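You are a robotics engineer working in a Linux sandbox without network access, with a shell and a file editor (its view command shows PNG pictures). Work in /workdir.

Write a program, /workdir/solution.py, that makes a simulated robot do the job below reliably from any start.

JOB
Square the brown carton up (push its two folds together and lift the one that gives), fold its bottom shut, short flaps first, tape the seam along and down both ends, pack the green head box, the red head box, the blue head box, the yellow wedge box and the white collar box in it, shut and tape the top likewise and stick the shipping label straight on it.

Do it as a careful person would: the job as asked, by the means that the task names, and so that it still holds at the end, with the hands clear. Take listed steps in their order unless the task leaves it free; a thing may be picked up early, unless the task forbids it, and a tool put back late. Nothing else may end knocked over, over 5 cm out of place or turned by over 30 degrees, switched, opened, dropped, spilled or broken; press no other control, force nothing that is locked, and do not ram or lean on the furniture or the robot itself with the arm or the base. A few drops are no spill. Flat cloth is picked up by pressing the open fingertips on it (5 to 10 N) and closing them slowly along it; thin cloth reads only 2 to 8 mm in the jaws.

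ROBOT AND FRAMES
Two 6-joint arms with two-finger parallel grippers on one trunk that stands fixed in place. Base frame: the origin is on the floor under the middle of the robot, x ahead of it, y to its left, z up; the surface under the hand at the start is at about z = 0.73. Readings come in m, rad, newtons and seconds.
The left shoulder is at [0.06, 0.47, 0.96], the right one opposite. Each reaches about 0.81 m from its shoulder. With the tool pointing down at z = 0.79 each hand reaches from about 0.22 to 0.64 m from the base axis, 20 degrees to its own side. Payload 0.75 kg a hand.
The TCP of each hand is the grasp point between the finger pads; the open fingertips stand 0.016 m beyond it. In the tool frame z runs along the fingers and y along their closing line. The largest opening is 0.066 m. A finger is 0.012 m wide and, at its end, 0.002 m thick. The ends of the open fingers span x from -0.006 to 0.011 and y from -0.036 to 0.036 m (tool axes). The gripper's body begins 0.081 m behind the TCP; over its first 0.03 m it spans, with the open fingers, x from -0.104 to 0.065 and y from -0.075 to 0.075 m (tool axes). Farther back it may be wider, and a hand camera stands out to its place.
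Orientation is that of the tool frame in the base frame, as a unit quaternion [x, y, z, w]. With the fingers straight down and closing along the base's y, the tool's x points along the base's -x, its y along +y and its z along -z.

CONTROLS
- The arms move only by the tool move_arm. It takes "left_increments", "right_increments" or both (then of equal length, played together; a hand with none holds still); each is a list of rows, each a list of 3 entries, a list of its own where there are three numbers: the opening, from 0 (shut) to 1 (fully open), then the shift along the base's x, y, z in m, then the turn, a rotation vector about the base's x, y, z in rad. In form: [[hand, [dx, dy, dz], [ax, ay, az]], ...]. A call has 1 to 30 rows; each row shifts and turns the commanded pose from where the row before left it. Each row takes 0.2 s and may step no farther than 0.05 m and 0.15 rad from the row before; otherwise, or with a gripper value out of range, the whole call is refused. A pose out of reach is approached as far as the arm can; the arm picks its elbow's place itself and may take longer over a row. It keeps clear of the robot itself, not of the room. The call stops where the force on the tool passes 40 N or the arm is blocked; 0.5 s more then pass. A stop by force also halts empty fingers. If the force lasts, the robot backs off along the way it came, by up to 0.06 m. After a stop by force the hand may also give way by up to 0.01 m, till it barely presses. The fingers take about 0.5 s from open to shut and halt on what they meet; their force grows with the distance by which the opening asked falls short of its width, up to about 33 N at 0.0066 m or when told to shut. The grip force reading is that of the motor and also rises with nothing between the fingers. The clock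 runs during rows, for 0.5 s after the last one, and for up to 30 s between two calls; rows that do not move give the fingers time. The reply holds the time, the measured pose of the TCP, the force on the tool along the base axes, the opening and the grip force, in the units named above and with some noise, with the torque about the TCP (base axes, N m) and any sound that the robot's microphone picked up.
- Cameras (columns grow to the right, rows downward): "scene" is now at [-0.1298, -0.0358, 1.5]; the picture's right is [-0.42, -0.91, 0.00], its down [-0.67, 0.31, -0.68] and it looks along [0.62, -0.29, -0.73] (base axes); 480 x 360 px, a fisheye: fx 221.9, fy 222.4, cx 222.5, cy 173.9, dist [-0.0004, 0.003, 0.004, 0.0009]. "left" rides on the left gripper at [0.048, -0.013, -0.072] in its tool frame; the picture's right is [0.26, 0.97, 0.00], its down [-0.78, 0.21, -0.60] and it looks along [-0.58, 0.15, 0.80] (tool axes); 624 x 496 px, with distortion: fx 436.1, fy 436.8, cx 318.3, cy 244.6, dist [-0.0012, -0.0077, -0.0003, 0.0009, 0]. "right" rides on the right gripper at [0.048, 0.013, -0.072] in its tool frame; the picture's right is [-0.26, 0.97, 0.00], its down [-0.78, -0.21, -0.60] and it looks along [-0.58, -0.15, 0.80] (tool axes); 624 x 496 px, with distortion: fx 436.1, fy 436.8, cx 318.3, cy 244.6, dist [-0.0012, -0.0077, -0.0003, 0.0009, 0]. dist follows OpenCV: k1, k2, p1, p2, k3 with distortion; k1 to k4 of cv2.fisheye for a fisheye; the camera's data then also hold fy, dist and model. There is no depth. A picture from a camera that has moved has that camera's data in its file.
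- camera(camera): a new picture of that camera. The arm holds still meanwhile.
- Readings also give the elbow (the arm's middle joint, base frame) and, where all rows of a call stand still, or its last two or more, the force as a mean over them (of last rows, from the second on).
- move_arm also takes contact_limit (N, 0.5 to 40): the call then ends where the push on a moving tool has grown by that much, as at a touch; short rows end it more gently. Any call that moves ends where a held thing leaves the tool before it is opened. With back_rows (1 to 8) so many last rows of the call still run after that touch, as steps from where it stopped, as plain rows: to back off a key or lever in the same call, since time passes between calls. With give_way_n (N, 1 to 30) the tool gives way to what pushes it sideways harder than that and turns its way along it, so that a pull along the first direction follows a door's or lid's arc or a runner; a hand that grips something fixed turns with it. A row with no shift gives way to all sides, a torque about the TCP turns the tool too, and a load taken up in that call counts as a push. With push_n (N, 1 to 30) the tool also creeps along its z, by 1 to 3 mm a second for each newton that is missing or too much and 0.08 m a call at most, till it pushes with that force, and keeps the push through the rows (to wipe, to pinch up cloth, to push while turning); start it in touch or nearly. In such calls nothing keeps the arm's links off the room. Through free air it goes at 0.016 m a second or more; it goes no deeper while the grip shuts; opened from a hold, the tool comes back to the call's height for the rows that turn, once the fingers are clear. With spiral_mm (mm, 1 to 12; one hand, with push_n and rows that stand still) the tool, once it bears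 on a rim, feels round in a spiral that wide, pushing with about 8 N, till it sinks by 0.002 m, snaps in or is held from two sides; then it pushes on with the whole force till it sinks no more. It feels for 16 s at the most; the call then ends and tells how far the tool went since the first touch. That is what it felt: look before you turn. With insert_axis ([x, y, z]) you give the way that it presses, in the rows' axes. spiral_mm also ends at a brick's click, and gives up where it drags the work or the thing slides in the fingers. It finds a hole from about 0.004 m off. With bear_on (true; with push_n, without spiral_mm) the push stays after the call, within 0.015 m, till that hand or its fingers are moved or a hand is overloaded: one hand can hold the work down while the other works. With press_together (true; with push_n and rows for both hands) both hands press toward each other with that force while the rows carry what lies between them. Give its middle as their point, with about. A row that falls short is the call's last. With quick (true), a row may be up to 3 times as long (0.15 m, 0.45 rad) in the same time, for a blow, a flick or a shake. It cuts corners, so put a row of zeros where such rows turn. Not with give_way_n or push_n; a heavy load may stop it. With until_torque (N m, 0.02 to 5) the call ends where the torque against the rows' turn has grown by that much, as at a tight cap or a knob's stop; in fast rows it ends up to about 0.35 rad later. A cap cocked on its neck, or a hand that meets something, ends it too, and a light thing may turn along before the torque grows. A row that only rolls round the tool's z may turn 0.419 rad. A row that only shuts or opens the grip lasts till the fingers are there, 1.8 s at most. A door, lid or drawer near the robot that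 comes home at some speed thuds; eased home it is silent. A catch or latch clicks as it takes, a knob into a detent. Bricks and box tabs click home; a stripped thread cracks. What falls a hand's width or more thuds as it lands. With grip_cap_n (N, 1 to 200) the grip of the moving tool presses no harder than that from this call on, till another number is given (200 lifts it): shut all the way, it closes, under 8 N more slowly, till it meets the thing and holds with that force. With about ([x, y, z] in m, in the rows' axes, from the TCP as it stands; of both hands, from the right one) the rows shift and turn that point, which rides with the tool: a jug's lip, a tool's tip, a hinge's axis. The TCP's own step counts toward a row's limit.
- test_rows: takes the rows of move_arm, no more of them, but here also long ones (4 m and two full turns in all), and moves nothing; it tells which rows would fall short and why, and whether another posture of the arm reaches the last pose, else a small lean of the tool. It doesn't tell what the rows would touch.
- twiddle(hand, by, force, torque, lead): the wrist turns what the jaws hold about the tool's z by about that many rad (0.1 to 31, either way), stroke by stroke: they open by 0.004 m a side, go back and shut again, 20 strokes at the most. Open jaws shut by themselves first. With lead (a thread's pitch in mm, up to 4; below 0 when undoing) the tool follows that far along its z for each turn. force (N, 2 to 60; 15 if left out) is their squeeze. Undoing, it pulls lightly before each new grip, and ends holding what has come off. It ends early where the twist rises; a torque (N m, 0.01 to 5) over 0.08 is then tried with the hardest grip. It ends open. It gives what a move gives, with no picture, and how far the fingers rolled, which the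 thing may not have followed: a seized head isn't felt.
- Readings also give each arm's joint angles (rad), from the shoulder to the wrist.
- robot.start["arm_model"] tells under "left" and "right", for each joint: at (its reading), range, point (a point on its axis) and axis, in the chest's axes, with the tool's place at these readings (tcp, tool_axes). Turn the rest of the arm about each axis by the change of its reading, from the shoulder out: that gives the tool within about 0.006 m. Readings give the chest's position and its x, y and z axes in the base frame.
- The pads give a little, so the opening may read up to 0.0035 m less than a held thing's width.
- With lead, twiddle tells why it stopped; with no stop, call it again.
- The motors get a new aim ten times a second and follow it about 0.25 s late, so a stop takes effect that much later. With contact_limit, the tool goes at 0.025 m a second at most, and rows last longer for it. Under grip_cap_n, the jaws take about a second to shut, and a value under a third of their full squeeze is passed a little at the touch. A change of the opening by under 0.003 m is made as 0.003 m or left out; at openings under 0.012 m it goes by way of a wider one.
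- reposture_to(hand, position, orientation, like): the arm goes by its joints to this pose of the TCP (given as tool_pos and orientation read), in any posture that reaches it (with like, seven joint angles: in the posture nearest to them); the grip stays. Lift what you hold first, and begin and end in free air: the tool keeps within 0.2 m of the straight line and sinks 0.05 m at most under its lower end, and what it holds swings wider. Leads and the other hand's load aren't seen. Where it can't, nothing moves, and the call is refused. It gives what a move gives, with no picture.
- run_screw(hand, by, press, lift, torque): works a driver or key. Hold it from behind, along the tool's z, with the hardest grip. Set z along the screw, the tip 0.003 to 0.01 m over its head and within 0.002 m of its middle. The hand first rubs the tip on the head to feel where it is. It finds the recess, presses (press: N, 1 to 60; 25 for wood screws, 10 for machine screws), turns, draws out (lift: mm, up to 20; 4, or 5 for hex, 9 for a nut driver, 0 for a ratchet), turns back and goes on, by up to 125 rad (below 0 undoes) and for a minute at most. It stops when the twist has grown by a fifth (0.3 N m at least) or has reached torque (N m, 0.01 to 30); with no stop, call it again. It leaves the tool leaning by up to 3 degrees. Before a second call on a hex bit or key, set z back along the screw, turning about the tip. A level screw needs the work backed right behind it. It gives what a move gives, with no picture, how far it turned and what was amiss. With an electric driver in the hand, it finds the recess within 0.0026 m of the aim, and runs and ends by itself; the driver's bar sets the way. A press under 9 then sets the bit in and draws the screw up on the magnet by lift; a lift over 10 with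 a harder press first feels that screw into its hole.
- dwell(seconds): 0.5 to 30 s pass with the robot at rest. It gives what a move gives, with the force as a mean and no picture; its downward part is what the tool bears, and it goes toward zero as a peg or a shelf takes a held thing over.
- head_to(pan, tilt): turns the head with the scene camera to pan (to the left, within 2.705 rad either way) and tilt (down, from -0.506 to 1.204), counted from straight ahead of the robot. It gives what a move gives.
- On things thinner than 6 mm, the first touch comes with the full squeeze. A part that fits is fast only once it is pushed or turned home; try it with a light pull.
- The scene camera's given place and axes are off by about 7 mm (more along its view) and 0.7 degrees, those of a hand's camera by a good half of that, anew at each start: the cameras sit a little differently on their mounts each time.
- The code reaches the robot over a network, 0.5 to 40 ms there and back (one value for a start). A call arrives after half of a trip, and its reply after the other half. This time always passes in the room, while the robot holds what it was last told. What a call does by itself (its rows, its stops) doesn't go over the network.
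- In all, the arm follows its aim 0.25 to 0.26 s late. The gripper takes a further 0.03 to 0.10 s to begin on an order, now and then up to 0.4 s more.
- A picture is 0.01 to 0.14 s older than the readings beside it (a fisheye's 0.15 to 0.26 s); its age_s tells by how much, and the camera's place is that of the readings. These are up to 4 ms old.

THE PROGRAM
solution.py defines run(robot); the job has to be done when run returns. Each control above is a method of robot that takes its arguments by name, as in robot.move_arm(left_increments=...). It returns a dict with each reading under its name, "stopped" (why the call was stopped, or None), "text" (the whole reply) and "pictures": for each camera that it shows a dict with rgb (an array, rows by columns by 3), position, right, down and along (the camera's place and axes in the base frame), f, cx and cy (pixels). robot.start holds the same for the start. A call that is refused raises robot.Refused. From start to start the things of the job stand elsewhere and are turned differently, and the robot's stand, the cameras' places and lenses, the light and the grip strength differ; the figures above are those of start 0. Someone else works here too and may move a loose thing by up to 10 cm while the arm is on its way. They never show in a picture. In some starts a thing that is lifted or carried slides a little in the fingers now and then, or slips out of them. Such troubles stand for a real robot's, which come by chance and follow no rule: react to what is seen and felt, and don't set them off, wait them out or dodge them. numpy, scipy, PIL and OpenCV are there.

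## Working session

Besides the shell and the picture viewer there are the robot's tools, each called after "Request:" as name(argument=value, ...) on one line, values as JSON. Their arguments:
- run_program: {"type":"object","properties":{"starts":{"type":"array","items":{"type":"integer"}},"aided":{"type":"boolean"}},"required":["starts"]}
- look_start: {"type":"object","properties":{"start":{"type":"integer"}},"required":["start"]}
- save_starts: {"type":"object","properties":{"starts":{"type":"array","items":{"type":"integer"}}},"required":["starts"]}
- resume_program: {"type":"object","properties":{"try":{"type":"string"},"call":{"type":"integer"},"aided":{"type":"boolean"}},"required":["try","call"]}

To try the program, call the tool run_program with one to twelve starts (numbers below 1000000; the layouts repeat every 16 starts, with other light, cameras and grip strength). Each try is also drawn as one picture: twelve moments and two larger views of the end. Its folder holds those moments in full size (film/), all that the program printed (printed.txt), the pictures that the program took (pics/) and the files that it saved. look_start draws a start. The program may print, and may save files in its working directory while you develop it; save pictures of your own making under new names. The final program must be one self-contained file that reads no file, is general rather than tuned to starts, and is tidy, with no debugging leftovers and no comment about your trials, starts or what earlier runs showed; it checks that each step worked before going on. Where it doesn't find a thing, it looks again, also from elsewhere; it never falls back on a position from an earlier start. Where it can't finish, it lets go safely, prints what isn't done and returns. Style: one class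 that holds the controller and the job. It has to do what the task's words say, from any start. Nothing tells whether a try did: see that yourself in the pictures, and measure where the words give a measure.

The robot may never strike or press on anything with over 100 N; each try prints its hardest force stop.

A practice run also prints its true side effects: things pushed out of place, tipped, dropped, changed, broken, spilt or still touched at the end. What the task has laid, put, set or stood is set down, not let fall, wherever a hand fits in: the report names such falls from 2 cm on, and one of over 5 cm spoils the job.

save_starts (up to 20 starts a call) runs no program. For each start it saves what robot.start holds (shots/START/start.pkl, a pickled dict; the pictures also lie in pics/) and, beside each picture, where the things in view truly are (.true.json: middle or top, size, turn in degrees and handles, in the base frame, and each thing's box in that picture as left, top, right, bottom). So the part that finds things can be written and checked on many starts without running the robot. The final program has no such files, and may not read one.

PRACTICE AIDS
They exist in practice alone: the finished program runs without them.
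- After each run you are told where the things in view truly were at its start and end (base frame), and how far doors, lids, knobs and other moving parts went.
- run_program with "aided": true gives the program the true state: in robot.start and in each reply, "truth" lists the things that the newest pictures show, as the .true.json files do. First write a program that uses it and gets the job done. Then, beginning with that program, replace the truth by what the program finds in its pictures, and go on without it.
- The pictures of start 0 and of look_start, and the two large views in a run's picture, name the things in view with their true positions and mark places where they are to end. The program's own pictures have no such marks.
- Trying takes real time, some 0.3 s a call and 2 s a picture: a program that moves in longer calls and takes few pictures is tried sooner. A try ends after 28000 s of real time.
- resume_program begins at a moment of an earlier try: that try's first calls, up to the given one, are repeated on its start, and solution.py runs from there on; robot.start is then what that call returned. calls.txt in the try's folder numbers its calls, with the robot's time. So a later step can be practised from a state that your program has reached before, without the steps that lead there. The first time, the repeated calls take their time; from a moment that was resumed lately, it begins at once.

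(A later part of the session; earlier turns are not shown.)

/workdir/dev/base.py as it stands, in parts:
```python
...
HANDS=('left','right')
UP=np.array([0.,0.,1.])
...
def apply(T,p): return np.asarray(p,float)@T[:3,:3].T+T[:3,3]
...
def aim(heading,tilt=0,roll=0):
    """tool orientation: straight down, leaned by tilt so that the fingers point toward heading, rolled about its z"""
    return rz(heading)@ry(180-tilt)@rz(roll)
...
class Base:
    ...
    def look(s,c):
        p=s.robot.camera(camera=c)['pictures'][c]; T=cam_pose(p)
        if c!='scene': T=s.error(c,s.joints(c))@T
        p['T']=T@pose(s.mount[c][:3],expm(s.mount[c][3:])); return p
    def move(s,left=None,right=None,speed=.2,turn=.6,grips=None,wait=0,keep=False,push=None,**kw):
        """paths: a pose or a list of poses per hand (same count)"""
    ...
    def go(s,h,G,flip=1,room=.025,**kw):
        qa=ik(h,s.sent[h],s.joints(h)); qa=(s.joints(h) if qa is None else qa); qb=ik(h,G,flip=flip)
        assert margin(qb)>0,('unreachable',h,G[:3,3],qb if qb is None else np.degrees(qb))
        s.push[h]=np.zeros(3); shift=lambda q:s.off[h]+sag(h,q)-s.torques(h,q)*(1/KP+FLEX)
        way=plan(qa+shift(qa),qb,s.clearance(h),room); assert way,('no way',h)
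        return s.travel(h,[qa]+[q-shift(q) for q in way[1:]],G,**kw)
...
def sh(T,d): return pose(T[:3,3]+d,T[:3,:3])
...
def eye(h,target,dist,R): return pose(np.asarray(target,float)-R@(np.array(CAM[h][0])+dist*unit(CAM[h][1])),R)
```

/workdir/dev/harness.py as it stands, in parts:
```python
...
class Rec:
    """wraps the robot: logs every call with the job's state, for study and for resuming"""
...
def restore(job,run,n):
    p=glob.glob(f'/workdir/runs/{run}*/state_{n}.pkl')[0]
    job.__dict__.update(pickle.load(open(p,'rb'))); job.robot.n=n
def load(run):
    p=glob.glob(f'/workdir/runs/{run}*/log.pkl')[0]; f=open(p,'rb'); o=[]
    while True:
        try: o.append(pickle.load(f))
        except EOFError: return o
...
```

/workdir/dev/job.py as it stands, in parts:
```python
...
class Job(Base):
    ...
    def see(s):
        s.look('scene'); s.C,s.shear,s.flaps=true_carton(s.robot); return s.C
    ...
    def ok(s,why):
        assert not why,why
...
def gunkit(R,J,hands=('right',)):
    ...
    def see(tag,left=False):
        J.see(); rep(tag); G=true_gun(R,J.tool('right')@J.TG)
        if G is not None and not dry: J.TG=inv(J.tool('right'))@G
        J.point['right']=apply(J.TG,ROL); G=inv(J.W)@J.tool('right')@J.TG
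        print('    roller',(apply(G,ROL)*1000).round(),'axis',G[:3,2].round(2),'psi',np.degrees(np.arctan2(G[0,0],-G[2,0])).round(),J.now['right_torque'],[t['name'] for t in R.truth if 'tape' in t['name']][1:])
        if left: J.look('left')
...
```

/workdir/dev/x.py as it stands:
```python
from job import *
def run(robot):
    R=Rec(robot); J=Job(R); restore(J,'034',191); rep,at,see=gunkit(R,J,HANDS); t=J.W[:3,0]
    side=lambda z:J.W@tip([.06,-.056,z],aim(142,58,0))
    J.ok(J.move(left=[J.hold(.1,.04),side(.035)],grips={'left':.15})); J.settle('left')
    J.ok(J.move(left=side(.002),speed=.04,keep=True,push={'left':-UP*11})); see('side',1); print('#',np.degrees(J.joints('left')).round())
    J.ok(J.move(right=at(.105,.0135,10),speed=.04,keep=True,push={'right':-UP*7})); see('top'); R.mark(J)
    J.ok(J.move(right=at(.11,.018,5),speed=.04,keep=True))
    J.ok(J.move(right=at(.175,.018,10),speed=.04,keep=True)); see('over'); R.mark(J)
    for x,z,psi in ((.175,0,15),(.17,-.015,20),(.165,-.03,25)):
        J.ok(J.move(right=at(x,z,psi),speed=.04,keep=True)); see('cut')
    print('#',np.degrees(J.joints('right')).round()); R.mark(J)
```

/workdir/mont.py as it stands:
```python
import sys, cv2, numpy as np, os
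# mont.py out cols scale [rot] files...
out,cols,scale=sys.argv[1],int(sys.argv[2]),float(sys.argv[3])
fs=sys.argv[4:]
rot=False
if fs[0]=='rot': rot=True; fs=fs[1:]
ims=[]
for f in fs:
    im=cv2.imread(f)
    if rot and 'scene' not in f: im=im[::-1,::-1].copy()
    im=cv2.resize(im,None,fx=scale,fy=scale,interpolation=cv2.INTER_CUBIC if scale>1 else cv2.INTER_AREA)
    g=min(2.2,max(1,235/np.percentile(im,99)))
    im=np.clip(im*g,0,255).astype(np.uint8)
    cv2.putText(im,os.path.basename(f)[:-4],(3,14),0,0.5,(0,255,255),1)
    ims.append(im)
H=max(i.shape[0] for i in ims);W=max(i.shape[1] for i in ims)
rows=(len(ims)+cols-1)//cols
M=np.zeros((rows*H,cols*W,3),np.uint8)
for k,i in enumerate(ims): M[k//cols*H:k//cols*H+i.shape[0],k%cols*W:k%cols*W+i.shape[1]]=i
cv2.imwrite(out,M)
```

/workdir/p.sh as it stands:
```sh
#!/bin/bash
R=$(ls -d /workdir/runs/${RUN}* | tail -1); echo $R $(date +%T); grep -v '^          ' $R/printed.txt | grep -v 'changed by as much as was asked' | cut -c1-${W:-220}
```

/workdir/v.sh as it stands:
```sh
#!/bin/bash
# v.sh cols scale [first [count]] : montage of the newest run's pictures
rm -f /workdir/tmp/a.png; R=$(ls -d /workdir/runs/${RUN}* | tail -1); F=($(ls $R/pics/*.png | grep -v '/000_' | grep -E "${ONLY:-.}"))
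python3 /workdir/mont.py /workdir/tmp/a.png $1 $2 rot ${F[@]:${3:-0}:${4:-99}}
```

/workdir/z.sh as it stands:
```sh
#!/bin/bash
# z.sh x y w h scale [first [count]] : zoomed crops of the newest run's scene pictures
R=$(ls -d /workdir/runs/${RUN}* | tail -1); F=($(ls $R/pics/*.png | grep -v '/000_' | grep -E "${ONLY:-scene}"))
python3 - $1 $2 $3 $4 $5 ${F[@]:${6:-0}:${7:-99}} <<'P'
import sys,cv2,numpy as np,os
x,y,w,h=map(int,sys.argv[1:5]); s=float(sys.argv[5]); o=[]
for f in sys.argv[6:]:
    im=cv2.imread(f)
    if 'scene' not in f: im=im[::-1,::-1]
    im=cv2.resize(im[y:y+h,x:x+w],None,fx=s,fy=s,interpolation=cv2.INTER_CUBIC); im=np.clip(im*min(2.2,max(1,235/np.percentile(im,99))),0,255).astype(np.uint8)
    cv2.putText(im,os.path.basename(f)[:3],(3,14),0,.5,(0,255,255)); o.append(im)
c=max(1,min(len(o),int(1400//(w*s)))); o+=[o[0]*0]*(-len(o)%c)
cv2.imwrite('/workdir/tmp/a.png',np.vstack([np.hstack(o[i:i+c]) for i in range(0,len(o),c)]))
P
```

```bash
cd /workdir && sed -i 's/at(.105,.0135,10)/at(.105,.0135,25)/; s/at(.11,.018,5)/at(.11,.018,25)/; s/at(.175,.018,10)/at(.175,.02,28)/; s/((.175,0,15),(.17,-.015,20),(.165,-.03,25))/((.175,.005,28),(.172,-.008,30),(.168,-.025,35))/' dev/x.py && python3 dev/dry.py
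```

```text
dry ok
# [  33.   55.   50.   53.   92. -106.]
# [ 70.  16.  89. -44.  39. -62.]
```

Request:
resume_program(try="runs/034_start0", call=191, aided=true)

```text
start 0: the program ran to its end; ended at 357 s after 17 calls; force stops 0; side effects: order carton back bottom is still touched; order gun is still touched; picture: runs/035_start0/film.png
truly, at the start (base frame, m): brown carton middle [0.355, -0.14, 0.732], turned -90.0 degrees; green head box middle [0.464, 0.138, 0.745], turned -101.0 degrees; brown carton inside top [0.313, -0.14, 0.808], turned -90.0 degrees; red head box middle [0.269, 0.167, 0.746], turned -108.0 degrees; blue head box middle [0.437, 0.229, 0.747], turned -171.0 degrees; yellow wedge box middle [0.625, 0.069, 0.745], turned 177.0 degrees; white collar box middle [0.55, 0.196, 0.744], turned 10.0 degrees; shipping label middle [0.585, -0.045, 0.805], turned -90.0 degrees; brown carton left wall middle [0.355, -0.105, 0.738], turned to 2.0 degrees (shut 90.0, open 0.0); brown carton left bottom flap middle [0.273, -0.105, 0.738], turned to 0.0 degrees (shut 90.0, open 0.0); brown carton front bottom flap middle [0.269, -0.14, 0.732], turned to 0.0 degrees (shut 90.0, open 0.0); brown carton left top flap middle [0.437, -0.105, 0.738], turned to 0.0 degrees (shut 90.0, open 0.0); brown carton back bottom flap middle [0.269, -0.29, 0.741], turned to 0.0 degrees (shut 90.0, open 0.0); brown carton back wall middle [0.355, -0.29, 0.741], turned to 178.0 degrees (shut 90.0, open 0.0); brown carton front top flap middle [0.441, -0.14, 0.732], turned to 0.0 degrees (shut 90.0, open 0.0); brown carton back top flap middle [0.441, -0.29, 0.741], turned to 0.0 degrees (shut 90.0, open 0.0)
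truly, at the end (base frame, m): brown carton middle [0.276, -0.014, 0.854], turned -96.0 degrees; green head box middle [0.464, 0.138, 0.745], turned -101.0 degrees; brown carton inside top [0.352, -0.021, 0.896], turned -96.0 degrees; red head box middle [0.269, 0.167, 0.746], turned -108.0 degrees; blue head box middle [0.437, 0.229, 0.747], turned -171.0 degrees; white collar box middle [0.55, 0.196, 0.744], turned 10.0 degrees; brown carton left bottom flap middle [0.358, 0.049, 0.895], turned to 94.5 degrees (shut 90.0, open 0.0); red tape gun middle [0.36, 0.037, 0.992], turned 83.0 degrees; brown carton back bottom flap middle [0.39, -0.032, 0.902], turned to 90.4 degrees (shut 90.0, open 0.0); brown carton left wall middle [0.363, 0.087, 0.854], turned to 87.5 degrees (shut 90.0, open 0.0); brown carton back wall middle [0.428, -0.035, 0.854], turned to 92.5 degrees (shut 90.0, open 0.0); brown carton front bottom flap middle [0.314, -0.018, 0.902], turned to 90.4 degrees (shut 90.0, open 0.0); brown carton back top flap middle [0.427, -0.035, 0.768], turned to 0.5 degrees (shut 90.0, open 0.0); brown carton front top flap middle [0.276, -0.014, 0.768], turned to 0.9 degrees (shut 90.0, open 0.0)
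truly, parts that move: brown carton left wall turns from 90 (shut) to 0 (open) degrees: 2 at the start, 2 to 87.5 on the way, 87.5 at the end; brown carton left bottom flap turns from 90 (shut) to 0 (open) degrees: 0 at the start, 0 to 94.5 on the way, 94.5 at the end; brown carton front bottom flap turns from 90 (shut) to 0 (open) degrees: 0 at the start, 0 to 90.4 on the way, 90.4 at the end; brown carton left top flap turns from 90 (shut) to 0 (open) degrees: 0 at the start, 0 to 0 on the way, 0 at the end; brown carton back bottom flap turns from 90 (shut) to 0 (open) degrees: 0 at the start, 0 to 90.4 on the way, 90.4 at the end; brown carton back wall turns from 90 (shut) to 0 (open) degrees: 178 at the start, 92.5 to 178 on the way, 92.5 at the end; brown carton front top flap turns from 90 (shut) to 0 (open) degrees: 0 at the start, 0 to 1.4 on the way, 0.9 at the end; brown carton back top flap turns from 90 (shut) to 0 (open) degrees: 0 at the start, 0 to 0.5 on the way, 0.5 at the end
w10 R(336 40 1067) e(2 1 -2) F(-3 -8 -6) w22 | C(352 -25 854) x(10 100 0) z(-0 0 -100) sh87.5 fb90 bb90 lb94
    roller [176.  -3.  20.] axis [ 0.01  1.   -0.  ] psi 27.0 [-0.04, 0.02, 0.07] []
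== mark  call 202 t=353.7 real=34
204 cut L(421 42 920) e(-2 3 4) F(0 -0 12) w10 R(337 42 1050) e(2 5 -1) F(1 4 -2) w22 | C(352 -25 854) x(10 100 0) z(-0 0 -100) sh87.5 fb90 bb90 lb94
    roller [181.  -7.   4.] axis [0.04 1.   0.  ] psi 28.0 [-0.11, 0.15, -0.02] []
206 cut L(421 42 920) e(-1 3 4) F(2 -1 13) w10 R(334 36 1039) e(2 8 5) F(1 4 2) w22 | C(352 -25 854) x(10 100 0) z(-0 0 -100) sh87.5 fb90 bb90 lb94
    roller [181.   3.  -1.] axis [-0.05  1.   -0.02] psi 31.0 [-0.12, 0.1, -0.01] []
208 cut L(421 42 920) e(-1 3 4) F(-0 -0 12) w10 R(334 24 1035) e(2 11 29) F(1 1 11) w22 | C(352 -25 854) x(10 100 0) z(-0 0 -100) sh87.5 fb90 bb90 lb94
    roller [187.  -3.  13.] axis [ 0.    1.   -0.02] psi 39.0 [0.23, 0.09, 0.04] []
# [ 70.  16.  88. -45.  40. -61.]
== mark  call 208 t=357.4 real=48
                                                                                                                                                                                                                                                                                                                                                                                                                                                                                                                                                                                                                                                                                                                                                                                                                                                                                                                                                                                                                                                                                                                                                                                                                                                                                                                                                                                                                                                                                                                                                            .
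```

```bash
cd /workdir && ./p.sh; ./z.sh 60 90 220 190 3
```

```text
/workdir/runs/035_start0 11:27:43
196 side L(421 41 920) e(-2 3 4) F(4 -3 13) w10 R(323 -83 1092) e(1 4 3) F(2 0 8) w22 | C(351 -25 854) x(10 100 0) z(-0 0 -100) sh87.5 fb90 bb90 lb94
    roller [ 4. -4. 17.] axis [ 0.04  1.   -0.01] psi 10.0 [0.56, -0.26, -0.03] []
# [  33.   52.   50.   55.   92. -107.]
   [198] heard: rip, rip
199 top L(421 42 920) e(-2 3 4) F(1 0 12) w10 R(332 -27 1070) e(4 -2 4) F(1 -3 8) w22 | C(351 -24 854) x(10 100 0) z(-0 0 -100) sh87.5 fb90 bb90 lb94
    roller [101.  -3.  15.] axis [-0.04  1.   -0.02] psi 24.0 [0.34, 0.06, -0.03] []
== mark  call 199 t=350.4 real=24
202 over L(421 42 920) e(-2 3 4) F(0 0 12) w10 R(336 40 1067) e(2 1 -2) F(-3 -8 -6) w22 | C(352 -25 854) x(10 100 0) z(-0 0 -100) sh87.5 fb90 bb90 lb94
    roller [176.  -3.  20.] axis [ 0.01  1.   -0.  ] psi 27.0 [-0.04, 0.02, 0.07] []
== mark  call 202 t=353.7 real=34
204 cut L(421 42 920) e(-2 3 4) F(0 -0 12) w10 R(337 42 1050) e(2 5 -1) F(1 4 -2) w22 | C(352 -25 854) x(10 100 0) z(-0 0 -100) sh87.5 fb90 bb90 lb94
    roller [181.  -7.   4.] axis [0.04 1.   0.  ] psi 28.0 [-0.11, 0.15, -0.02] []
206 cut L(421 42 920) e(-1 3 4) F(2 -1 13) w10 R(334 36 1039) e(2 8 5) F(1 4 2) w22 | C(352 -25 854) x(10 100 0) z(-0 0 -100) sh87.5 fb90 bb90 lb94
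    roller [181.   3.  -1.] axis [-0.05  1.   -0.02] psi 31.0 [-0.12, 0.1, -0.01] []
208 cut L(421 42 920) e(-1 3 4) F(-0 -0 12) w10 R(334 24 1035) e(2 11 29) F(1 1 11) w22 | C(352 -25 854) x(10 100 0) z(-0 0 -100) sh87.5 fb90 bb90 lb94
    roller [187.  -3.  13.] axis [ 0.    1.   -0.02] psi 39.0 [0.23, 0.09, 0.04] []
# [ 70.  16.  88. -45.  40. -61.]
== mark  call 208 t=357.4 real=48
```

View /workdir/tmp/a.png

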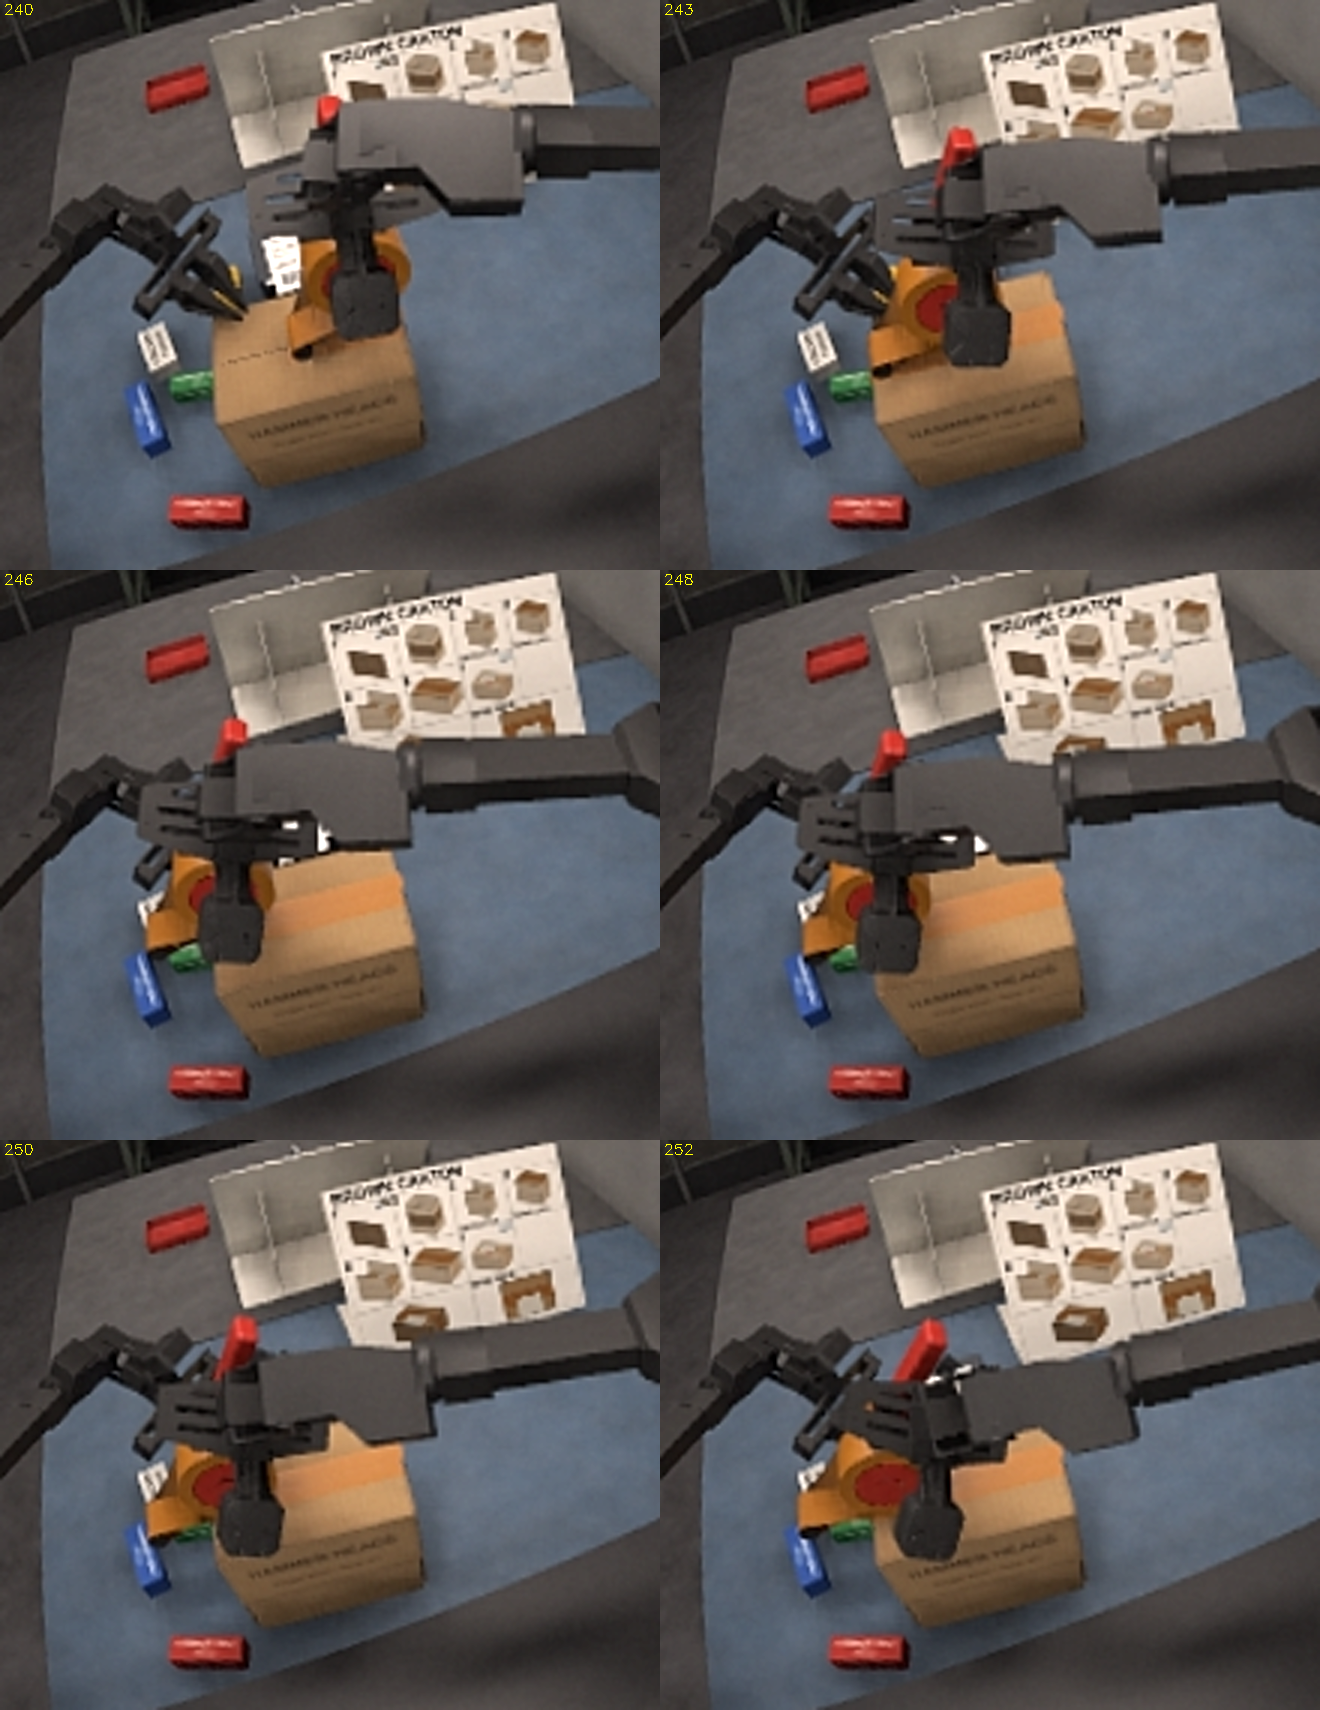

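```bash
cd /workdir && cat > dev/x.py <<'E'
from job import *
def run(robot):
    R=Rec(robot); J=Job(R); restore(J,'035',202); rep,at,see=gunkit(R,J,HANDS); t=J.W[:3,0]
    J.ok(J.move(left=sh(J.goal['left'],UP*.02+t*.01+X*.01))); J.ok(J.move(left=sh(J.goal['left'],t*.08+X*.04),grips={'left':1}))
    P=apply(J.W,[.135,0,0])
    J.ok(J.go('left',eye('left',P,.19,aim(-75,85,0)))); J.look('left')
    J.ok(J.move(right=at(.19,.06,20),speed=.04,keep=True)); J.look('left'); see('up')
    J.ok(J.move(right=at(.1,.1,10),speed=.06,keep=True)); J.look('left'); see('back')
E
python3 dev/dry.py
```

```text
Traceback (most recent call last):
  File "/workdir/dev/dry.py", line 37, in <module>
    with contextlib.redirect_stdout(b): x.run(Dry(run,int(n)))
                                        ~~~~~^^^^^^^^^^^^^^^^^
  File "/workdir/dev/x.py", line 6, in run
    J.ok(J.go('left',eye('left',P,.19,aim(-75,85,0)))); J.look('left')
         ~~~~^^^^^^^^^^^^^^^^^^^^^^^^^^^^^^^^^^^^^^^^
  File "/workdir/dev/base.py", line 215, in go
    assert margin(qb)>0,('unreachable',h,G[:3,3],qb if qb is None else np.degrees(qb))
           ^^^^^^^^^^^^
AssertionError: ('unreachable', 'left', array([0.3285, 0.1878, 0.8471]), array([  22.537 ,   36.8617,  141.7278,  127.4306,   84.1416, -178.8757]))
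```

Request:
resume_program(try="runs/035_start0", call=202, aided=true)

```text
start 0: the program ran to its end; ended at 357 s after 2 calls; force stops 0; side effects: order gun is still touched; picture: runs/036_start0/film.png
truly, at the start (base frame, m): brown carton middle [0.355, -0.14, 0.732], turned -90.0 degrees; green head box middle [0.464, 0.138, 0.745], turned -101.0 degrees; brown carton inside top [0.313, -0.14, 0.808], turned -90.0 degrees; red head box middle [0.269, 0.167, 0.746], turned -108.0 degrees; blue head box middle [0.437, 0.229, 0.747], turned -171.0 degrees; yellow wedge box middle [0.625, 0.069, 0.745], turned 177.0 degrees; white collar box middle [0.55, 0.196, 0.744], turned 10.0 degrees; shipping label middle [0.585, -0.045, 0.805], turned -90.0 degrees; brown carton left wall middle [0.355, -0.105, 0.738], turned to 2.0 degrees (shut 90.0, open 0.0); brown carton left bottom flap middle [0.273, -0.105, 0.738], turned to 0.0 degrees (shut 90.0, open 0.0); brown carton front bottom flap middle [0.269, -0.14, 0.732], turned to 0.0 degrees (shut 90.0, open 0.0); brown carton left top flap middle [0.437, -0.105, 0.738], turned to 0.0 degrees (shut 90.0, open 0.0); brown carton back bottom flap middle [0.269, -0.29, 0.741], turned to 0.0 degrees (shut 90.0, open 0.0); brown carton back wall middle [0.355, -0.29, 0.741], turned to 178.0 degrees (shut 90.0, open 0.0); brown carton front top flap middle [0.441, -0.14, 0.732], turned to 0.0 degrees (shut 90.0, open 0.0); brown carton back top flap middle [0.441, -0.29, 0.741], turned to 0.0 degrees (shut 90.0, open 0.0)
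truly, at the end (base frame, m): brown carton middle [0.276, -0.014, 0.854], turned -96.0 degrees; green head box middle [0.464, 0.138, 0.745], turned -101.0 degrees; brown carton inside top [0.352, -0.022, 0.896], turned -96.0 degrees; red head box middle [0.269, 0.167, 0.746], turned -108.0 degrees; blue head box middle [0.437, 0.229, 0.747], turned -171.0 degrees; red tape gun middle [0.361, 0.044, 1.023], turned 84.0 degrees; brown carton left bottom flap middle [0.358, 0.049, 0.895], turned to 94.5 degrees (shut 90.0, open 0.0); brown carton left wall middle [0.363, 0.087, 0.854], turned to 87.5 degrees (shut 90.0, open 0.0); brown carton front bottom flap middle [0.314, -0.018, 0.902], turned to 90.4 degrees (shut 90.0, open 0.0); brown carton back bottom flap middle [0.39, -0.032, 0.902], turned to 90.4 degrees (shut 90.0, open 0.0); brown carton back wall middle [0.428, -0.035, 0.854], turned to 92.5 degrees (shut 90.0, open 0.0); brown carton right wall middle [0.341, -0.136, 0.854], turned to 87.5 degrees (shut 90.0, open 0.0); brown carton front top flap middle [0.276, -0.014, 0.768], turned to 0.9 degrees (shut 90.0, open 0.0)
truly, parts that move: brown carton left wall turns from 90 (shut) to 0 (open) degrees: 2 at the start, 2 to 87.5 on the way, 87.5 at the end; brown carton left bottom flap turns from 90 (shut) to 0 (open) degrees: 0 at the start, 0 to 94.5 on the way, 94.5 at the end; brown carton front bottom flap turns from 90 (shut) to 0 (open) degrees: 0 at the start, 0 to 90.4 on the way, 90.4 at the end; brown carton left top flap turns from 90 (shut) to 0 (open) degrees: 0 at the start, 0 to 0 on the way, 0 at the end; brown carton back bottom flap turns from 90 (shut) to 0 (open) degrees: 0 at the start, 0 to 90.4 on the way, 90.4 at the end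; brown carton back wall turns from 90 (shut) to 0 (open) degrees: 178 at the start, 92.5 to 178 on the way, 92.5 at the end; brown carton front top flap turns from 90 (shut) to 0 (open) degrees: 0 at the start, 0 to 1.4 on the way, 0.9 at the end; brown carton back top flap turns from 90 (shut) to 0 (open) degrees: 0 at the start, 0 to 0 on the way, 0 at the end
FAILED AssertionError(('unreachable', 'left', array([0.3285, 0.1878, 0.8471]), array([  22.537 ,   36.8617,  141.7278,  127.4306,   84.1416, -178.8757]))) ['run:6', 'go:215']
                                                                                                                                                                                                                                                                                                                                                                                                                                                                                                                                                                                                                                                                                                                                                                                                                                                                                                                                                                                                                                                                                                                                                                                                                                                                                                                                                                                                                                                                                                                                                            .
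```

```bash
cd /workdir && sed -i 's/eye(.left.,P,.19,aim(-75,85,0))/eye("left",P,.2,aim(-85,40,0))/' dev/x.py && python3 dev/dry.py
```

```text
Traceback (most recent call last):
  File "/workdir/dev/dry.py", line 37, in <module>
    with contextlib.redirect_stdout(b): x.run(Dry(run,int(n)))
                                        ~~~~~^^^^^^^^^^^^^^^^^
  File "/workdir/dev/x.py", line 7, in run
    J.ok(J.move(right=at(.19,.06,20),speed=.04,keep=True)); J.look('left'); see('up')
         ~~~~~~^^^^^^^^^^^^^^^^^^^^^^^^^^^^^^^^^^^^^^^^^^
  File "/workdir/dev/base.py", line 172, in move
    s.now=s.robot.move_arm(**rows,**kw)
          ~~~~~~~~~~~~~~~~^^^^^^^^^^^^^
  File "/workdir/dev/harness.py", line 10, in call
    r=fn(**kw); s.n+=1
  File "/workdir/dev/dry.py", line 23, in move_arm
    assert margin(q)>0,('DRY out of reach',h,i,T[:3,3],None if q is None else np.degrees(q).round())
           ^^^^^^^^^^^
AssertionError: ('DRY out of reach', 'right', 7, array([0.3392, 0.0754, 1.1338]), None)
```

```bash
cd /workdir && sed -i 's/at(.19,.06,20)/at(.185,.06,32)/; s/at(.1,.1,10)/at(.1,.1,25)/' dev/x.py && python3 dev/dry.py
```

```text
dry ok
```

Request:
resume_program(try="runs/035_start0", call=202, aided=true)

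```text
start 0: the program ran to its end; ended at 363 s after 10 calls; force stops 0; side effects: order gun is still touched; picture: runs/037_start0/film.png
truly, at the start (base frame, m): brown carton middle [0.355, -0.14, 0.732], turned -90.0 degrees; green head box middle [0.464, 0.138, 0.745], turned -101.0 degrees; brown carton inside top [0.313, -0.14, 0.808], turned -90.0 degrees; red head box middle [0.269, 0.167, 0.746], turned -108.0 degrees; blue head box middle [0.437, 0.229, 0.747], turned -171.0 degrees; yellow wedge box middle [0.625, 0.069, 0.745], turned 177.0 degrees; white collar box middle [0.55, 0.196, 0.744], turned 10.0 degrees; shipping label middle [0.585, -0.045, 0.805], turned -90.0 degrees; brown carton left wall middle [0.355, -0.105, 0.738], turned to 2.0 degrees (shut 90.0, open 0.0); brown carton left bottom flap middle [0.273, -0.105, 0.738], turned to 0.0 degrees (shut 90.0, open 0.0); brown carton front bottom flap middle [0.269, -0.14, 0.732], turned to 0.0 degrees (shut 90.0, open 0.0); brown carton left top flap middle [0.437, -0.105, 0.738], turned to 0.0 degrees (shut 90.0, open 0.0); brown carton back bottom flap middle [0.269, -0.29, 0.741], turned to 0.0 degrees (shut 90.0, open 0.0); brown carton back wall middle [0.355, -0.29, 0.741], turned to 178.0 degrees (shut 90.0, open 0.0); brown carton front top flap middle [0.441, -0.14, 0.732], turned to 0.0 degrees (shut 90.0, open 0.0); brown carton back top flap middle [0.441, -0.29, 0.741], turned to 0.0 degrees (shut 90.0, open 0.0)
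truly, at the end (base frame, m): brown carton middle [0.276, -0.014, 0.854], turned -96.0 degrees; green head box middle [0.464, 0.138, 0.745], turned -101.0 degrees; brown carton inside top [0.352, -0.022, 0.896], turned -96.0 degrees; red head box middle [0.269, 0.167, 0.746], turned -108.0 degrees; blue head box middle [0.437, 0.229, 0.747], turned -171.0 degrees; yellow wedge box middle [0.625, 0.069, 0.745], turned 177.0 degrees; white collar box middle [0.55, 0.196, 0.744], turned 10.0 degrees; shipping label middle [0.585, -0.045, 0.805], turned -90.0 degrees; red tape gun middle [0.357, -0.02, 1.1], turned 85.0 degrees; brown carton left wall middle [0.363, 0.087, 0.854], turned to 87.5 degrees (shut 90.0, open 0.0); brown carton left bottom flap middle [0.358, 0.049, 0.895], turned to 94.5 degrees (shut 90.0, open 0.0); brown carton left top flap middle [0.363, 0.087, 0.772], turned to -0.0 degrees (shut 90.0, open 0.0); brown carton front bottom flap middle [0.314, -0.018, 0.902], turned to 90.4 degrees (shut 90.0, open 0.0); brown carton back bottom flap middle [0.39, -0.032, 0.902], turned to 90.4 degrees (shut 90.0, open 0.0); brown carton back wall middle [0.428, -0.035, 0.854], turned to 92.5 degrees (shut 90.0, open 0.0); brown carton front top flap middle [0.276, -0.014, 0.768], turned to 0.9 degrees (shut 90.0, open 0.0)
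truly, parts that move: brown carton left wall turns from 90 (shut) to 0 (open) degrees: 2 at the start, 2 to 87.5 on the way, 87.5 at the end; brown carton left bottom flap turns from 90 (shut) to 0 (open) degrees: 0 at the start, 0 to 94.5 on the way, 94.5 at the end; brown carton front bottom flap turns from 90 (shut) to 0 (open) degrees: 0 at the start, 0 to 90.4 on the way, 90.4 at the end; brown carton left top flap turns from 90 (shut) to 0 (open) degrees: 0 at the start, 0 to 0 on the way, -0 at the end; brown carton back bottom flap turns from 90 (shut) to 0 (open) degrees: 0 at the start, 0 to 90.4 on the way, 90.4 at the end; brown carton back wall turns from 90 (shut) to 0 (open) degrees: 178 at the start, 92.5 to 178 on the way, 92.5 at the end; brown carton front top flap turns from 90 (shut) to 0 (open) degrees: 0 at the start, 0 to 0.9 on the way, 0.9 at the end; brown carton back top flap turns from 90 (shut) to 0 (open) degrees: 0 at the start, 0 to 0.5 on the way, 0.5 at the end
   [205] heard: snap
209 up L(344 214 930) e(5 -3 4) F(3 0 -1) w66 R(334 45 1077) e(-0 8 -21) F(-0 1 -6) w22 | C(352 -25 854) x(10 100 0) z(-0 0 -100) sh87.5 fb90 bb90 lb94
    roller [186.  25.  32.] axis [-0.07  0.99  0.12] psi 29.0 [-0.05, 0.1, -0.06] []
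212 back L(344 213 930) e(5 -3 4) F(3 -0 -1) w66 R(331 -21 1144) e(5 9 -7) F(3 5 -1) w22 | C(352 -25 854) x(10 100 0) z(-0 0 -100) sh87.5 fb90 bb90 lb94
    roller [107.  -3.  92.] axis [-0.01  1.    0.  ] psi 24.0 [0.06, 0.15, 0.02] []
                                                                                                                                                                                                                                                                                                                                                                                                                                                                                                                                                                                                                                                                                                                                                                                                                                                                                                                                                                                                                                                                                                                                                                                                                                                                                                                                                                                                                                                                                                                                                            .
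```

```bash
cd /workdir && ./p.sh; ONLY=left ./v.sh 2 1
```

```text
/workdir/runs/037_start0 11:31:41
   [205] heard: snap
209 up L(344 214 930) e(5 -3 4) F(3 0 -1) w66 R(334 45 1077) e(-0 8 -21) F(-0 1 -6) w22 | C(352 -25 854) x(10 100 0) z(-0 0 -100) sh87.5 fb90 bb90 lb94
    roller [186.  25.  32.] axis [-0.07  0.99  0.12] psi 29.0 [-0.05, 0.1, -0.06] []
212 back L(344 213 930) e(5 -3 4) F(3 -0 -1) w66 R(331 -21 1144) e(5 9 -7) F(3 5 -1) w22 | C(352 -25 854) x(10 100 0) z(-0 0 -100) sh87.5 fb90 bb90 lb94
    roller [107.  -3.  92.] axis [-0.01  1.    0.  ] psi 24.0 [0.06, 0.15, 0.02] []
```

View /workdir/tmp/a.png

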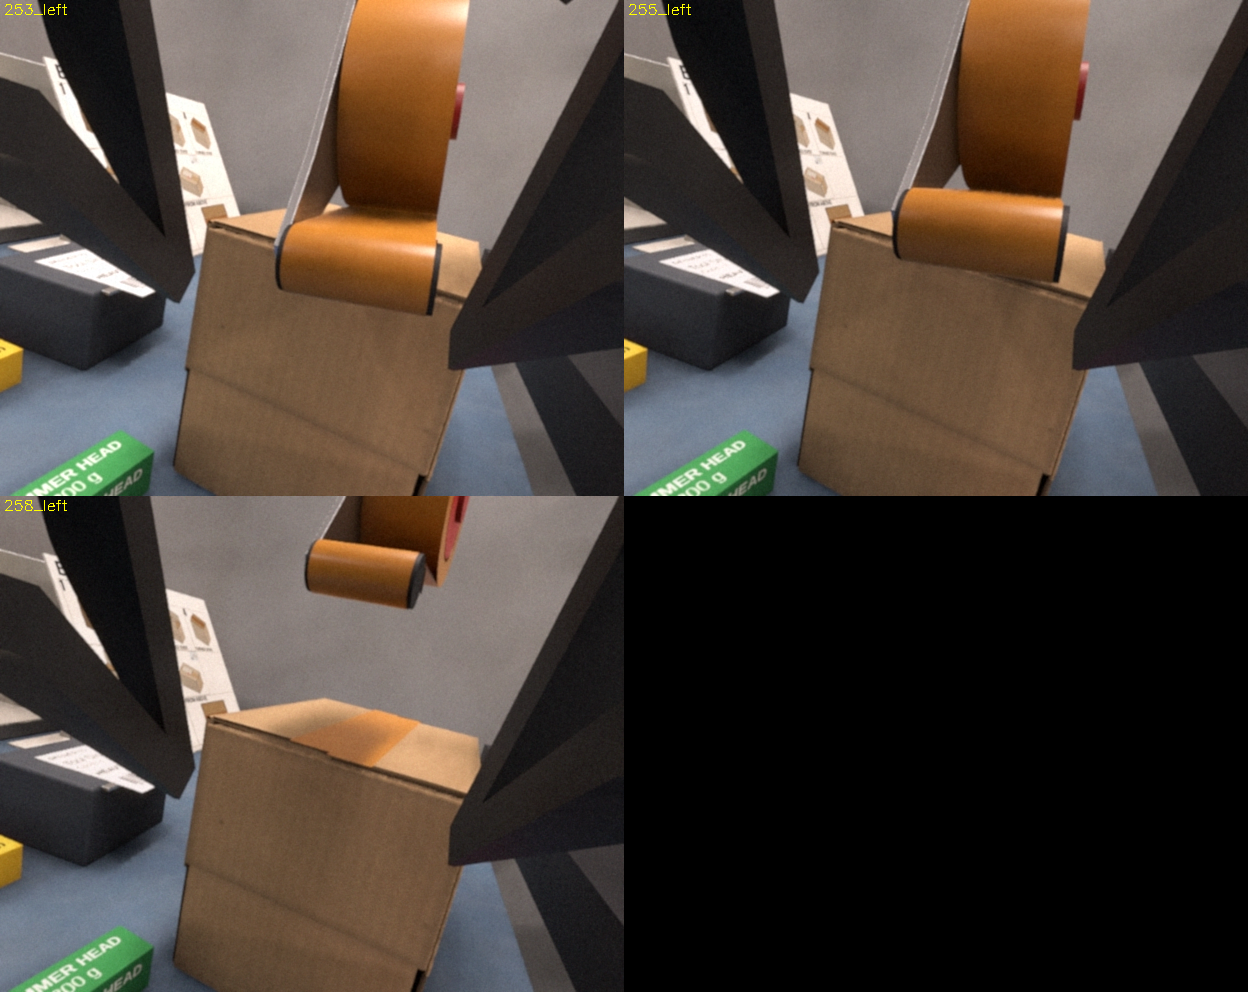

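```bash
cd /workdir && python3 - <<'E'
import sys; sys.path.insert(0,'dev')
from harness import *
for run in ('035','037'):
  for k,n,kw,r in load(run):
    if k<198: continue
    g=[t for t in r.get('truth',[]) if 'gun' in t['name']]
    print(run,k,n,[(h[0],len(v)) for h,v in kw.items() if 'incr' in h],r.get('time_s'),r.get('left_tool_pos'),r.get('left_wrist_force'),r.get('right_tool_pos'),r.get('right_wrist_force'),r.get('right_torque'),[(t['centre'],t['tilt']) for t in g],[l for l in r['text'].split('\n') if 'heard' in l])
print([k for k in r])
E
ONLY=scene ./z.sh 60 90 220 190 3
```

```text
035 198 move_arm [('r', 9)] 350.4 [0.4213, 0.042, 0.9197] [0.7, 0.1, 12.0] [0.3328, -0.0277, 1.067] [0.9, -2.6, 8.5] [0.34, 0.06, -0.03] [([0.357, -0.027, 1.023], 91)] ['heard: rip, rip']
035 199 camera [] None None None None None None [([0.357, -0.027, 1.023], 91)] []
035 200 move_arm [('r', 3)] 351.5 [0.4213, 0.042, 0.9198] [0.7, -0.9, 13.2] [0.332, -0.0166, 1.0714] [-1.5, -5.9, -6.6] [-0.04, 0.08, 0.03] [([0.356, -0.016, 1.027], 90)] []
035 201 move_arm [('r', 8)] 353.7 [0.4214, 0.0421, 0.9198] [0.3, 0.0, 12.1] [0.3378, 0.0404, 1.0655] [-3.0, -7.8, -6.0] [-0.04, 0.02, 0.07] [([0.361, 0.043, 1.022], 90)] []
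035 202 camera [] None None None None None None [([0.361, 0.043, 1.022], 90)] []
035 203 move_arm [('r', 3)] 354.8 [0.4214, 0.0421, 0.9198] [0.1, -0.3, 11.5] [0.3381, 0.0428, 1.0479] [1.3, 4.3, -2.3] [-0.11, 0.15, -0.02] [([0.362, 0.047, 1.004], 90)] []
035 204 camera [] None None None None None None [([0.362, 0.047, 1.004], 90)] []
035 205 move_arm [('r', 3)] 356.0 [0.4215, 0.0421, 0.9198] [1.6, -1.1, 12.7] [0.3364, 0.0361, 1.0379] [1.4, 4.2, 1.5] [-0.12, 0.1, -0.01] [([0.36, 0.043, 0.995], 91)] []
035 206 camera [] None None None None None None [([0.36, 0.043, 0.995], 91)] []
035 207 move_arm [('r', 4)] 357.4 [0.4215, 0.0422, 0.9197] [-0.3, -0.4, 12.2] [0.3363, 0.0243, 1.0333] [0.8, 1.2, 10.9] [0.23, 0.09, 0.04] [([0.36, 0.037, 0.992], 91)] []
035 208 camera [] None None None None None None [([0.36, 0.037, 0.992], 91)] []
037 203 move_arm [('l', 4)] 355.6 [0.4347, 0.0421, 0.9377] [-7.0, 4.5, 0.1] [0.3378, 0.0407, 1.066] [-2.1, -6.1, -5.1] [-0.02, 0.02, 0.04] [([0.361, 0.044, 1.022], 90)] []
037 204 move_arm [('l', 3)] 356.7 [0.4842, 0.1231, 0.9422] [-7.7, 3.7, 0.7] [0.3378, 0.0408, 1.0662] [-1.7, -6.1, -6.6] [0.0, 0.04, 0.04] [([0.361, 0.044, 1.023], 90)] []
037 205 move_arm [('l', 10)] 359.5 [0.3453, 0.2123, 0.9322] [3.6, -0.3, -0.5] [0.3328, 0.0441, 1.0669] [-0.9, -3.4, -4.7] [-0.12, 0.12, 0.01] [([0.351, 0.048, 1.022], 83)] ['heard: snap']
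037 206 camera [] None None None None None None [([0.351, 0.048, 1.022], 83)] []
037 207 move_arm [('r', 4)] 360.8 [0.345, 0.2124, 0.9321] [2.9, 0.2, -1.0] [0.3352, 0.046, 1.0754] [-0.3, 1.0, -6.2] [-0.05, 0.1, -0.06] [([0.354, 0.052, 1.03], 83)] []
037 208 camera [] None None None None None None [([0.354, 0.052, 1.03], 83)] []
037 209 camera [] None None None None None None [([0.354, 0.052, 1.03], 83)] []
037 210 move_arm [('r', 8)] 363.2 [0.3447, 0.2122, 0.9318] [3.1, -0.4, -0.9] [0.3322, -0.02, 1.1417] [3.1, 5.1, -1.4] [0.06, 0.15, 0.02] [([0.357, -0.02, 1.1], 90)] []
037 211 camera [] None None None None None None [([0.357, -0.02, 1.1], 90)] []
037 212 camera [] None None None None None None [([0.357, -0.02, 1.1], 90)] []
['stopped', 'text', 'taken', 'truth', 'pictures']
```

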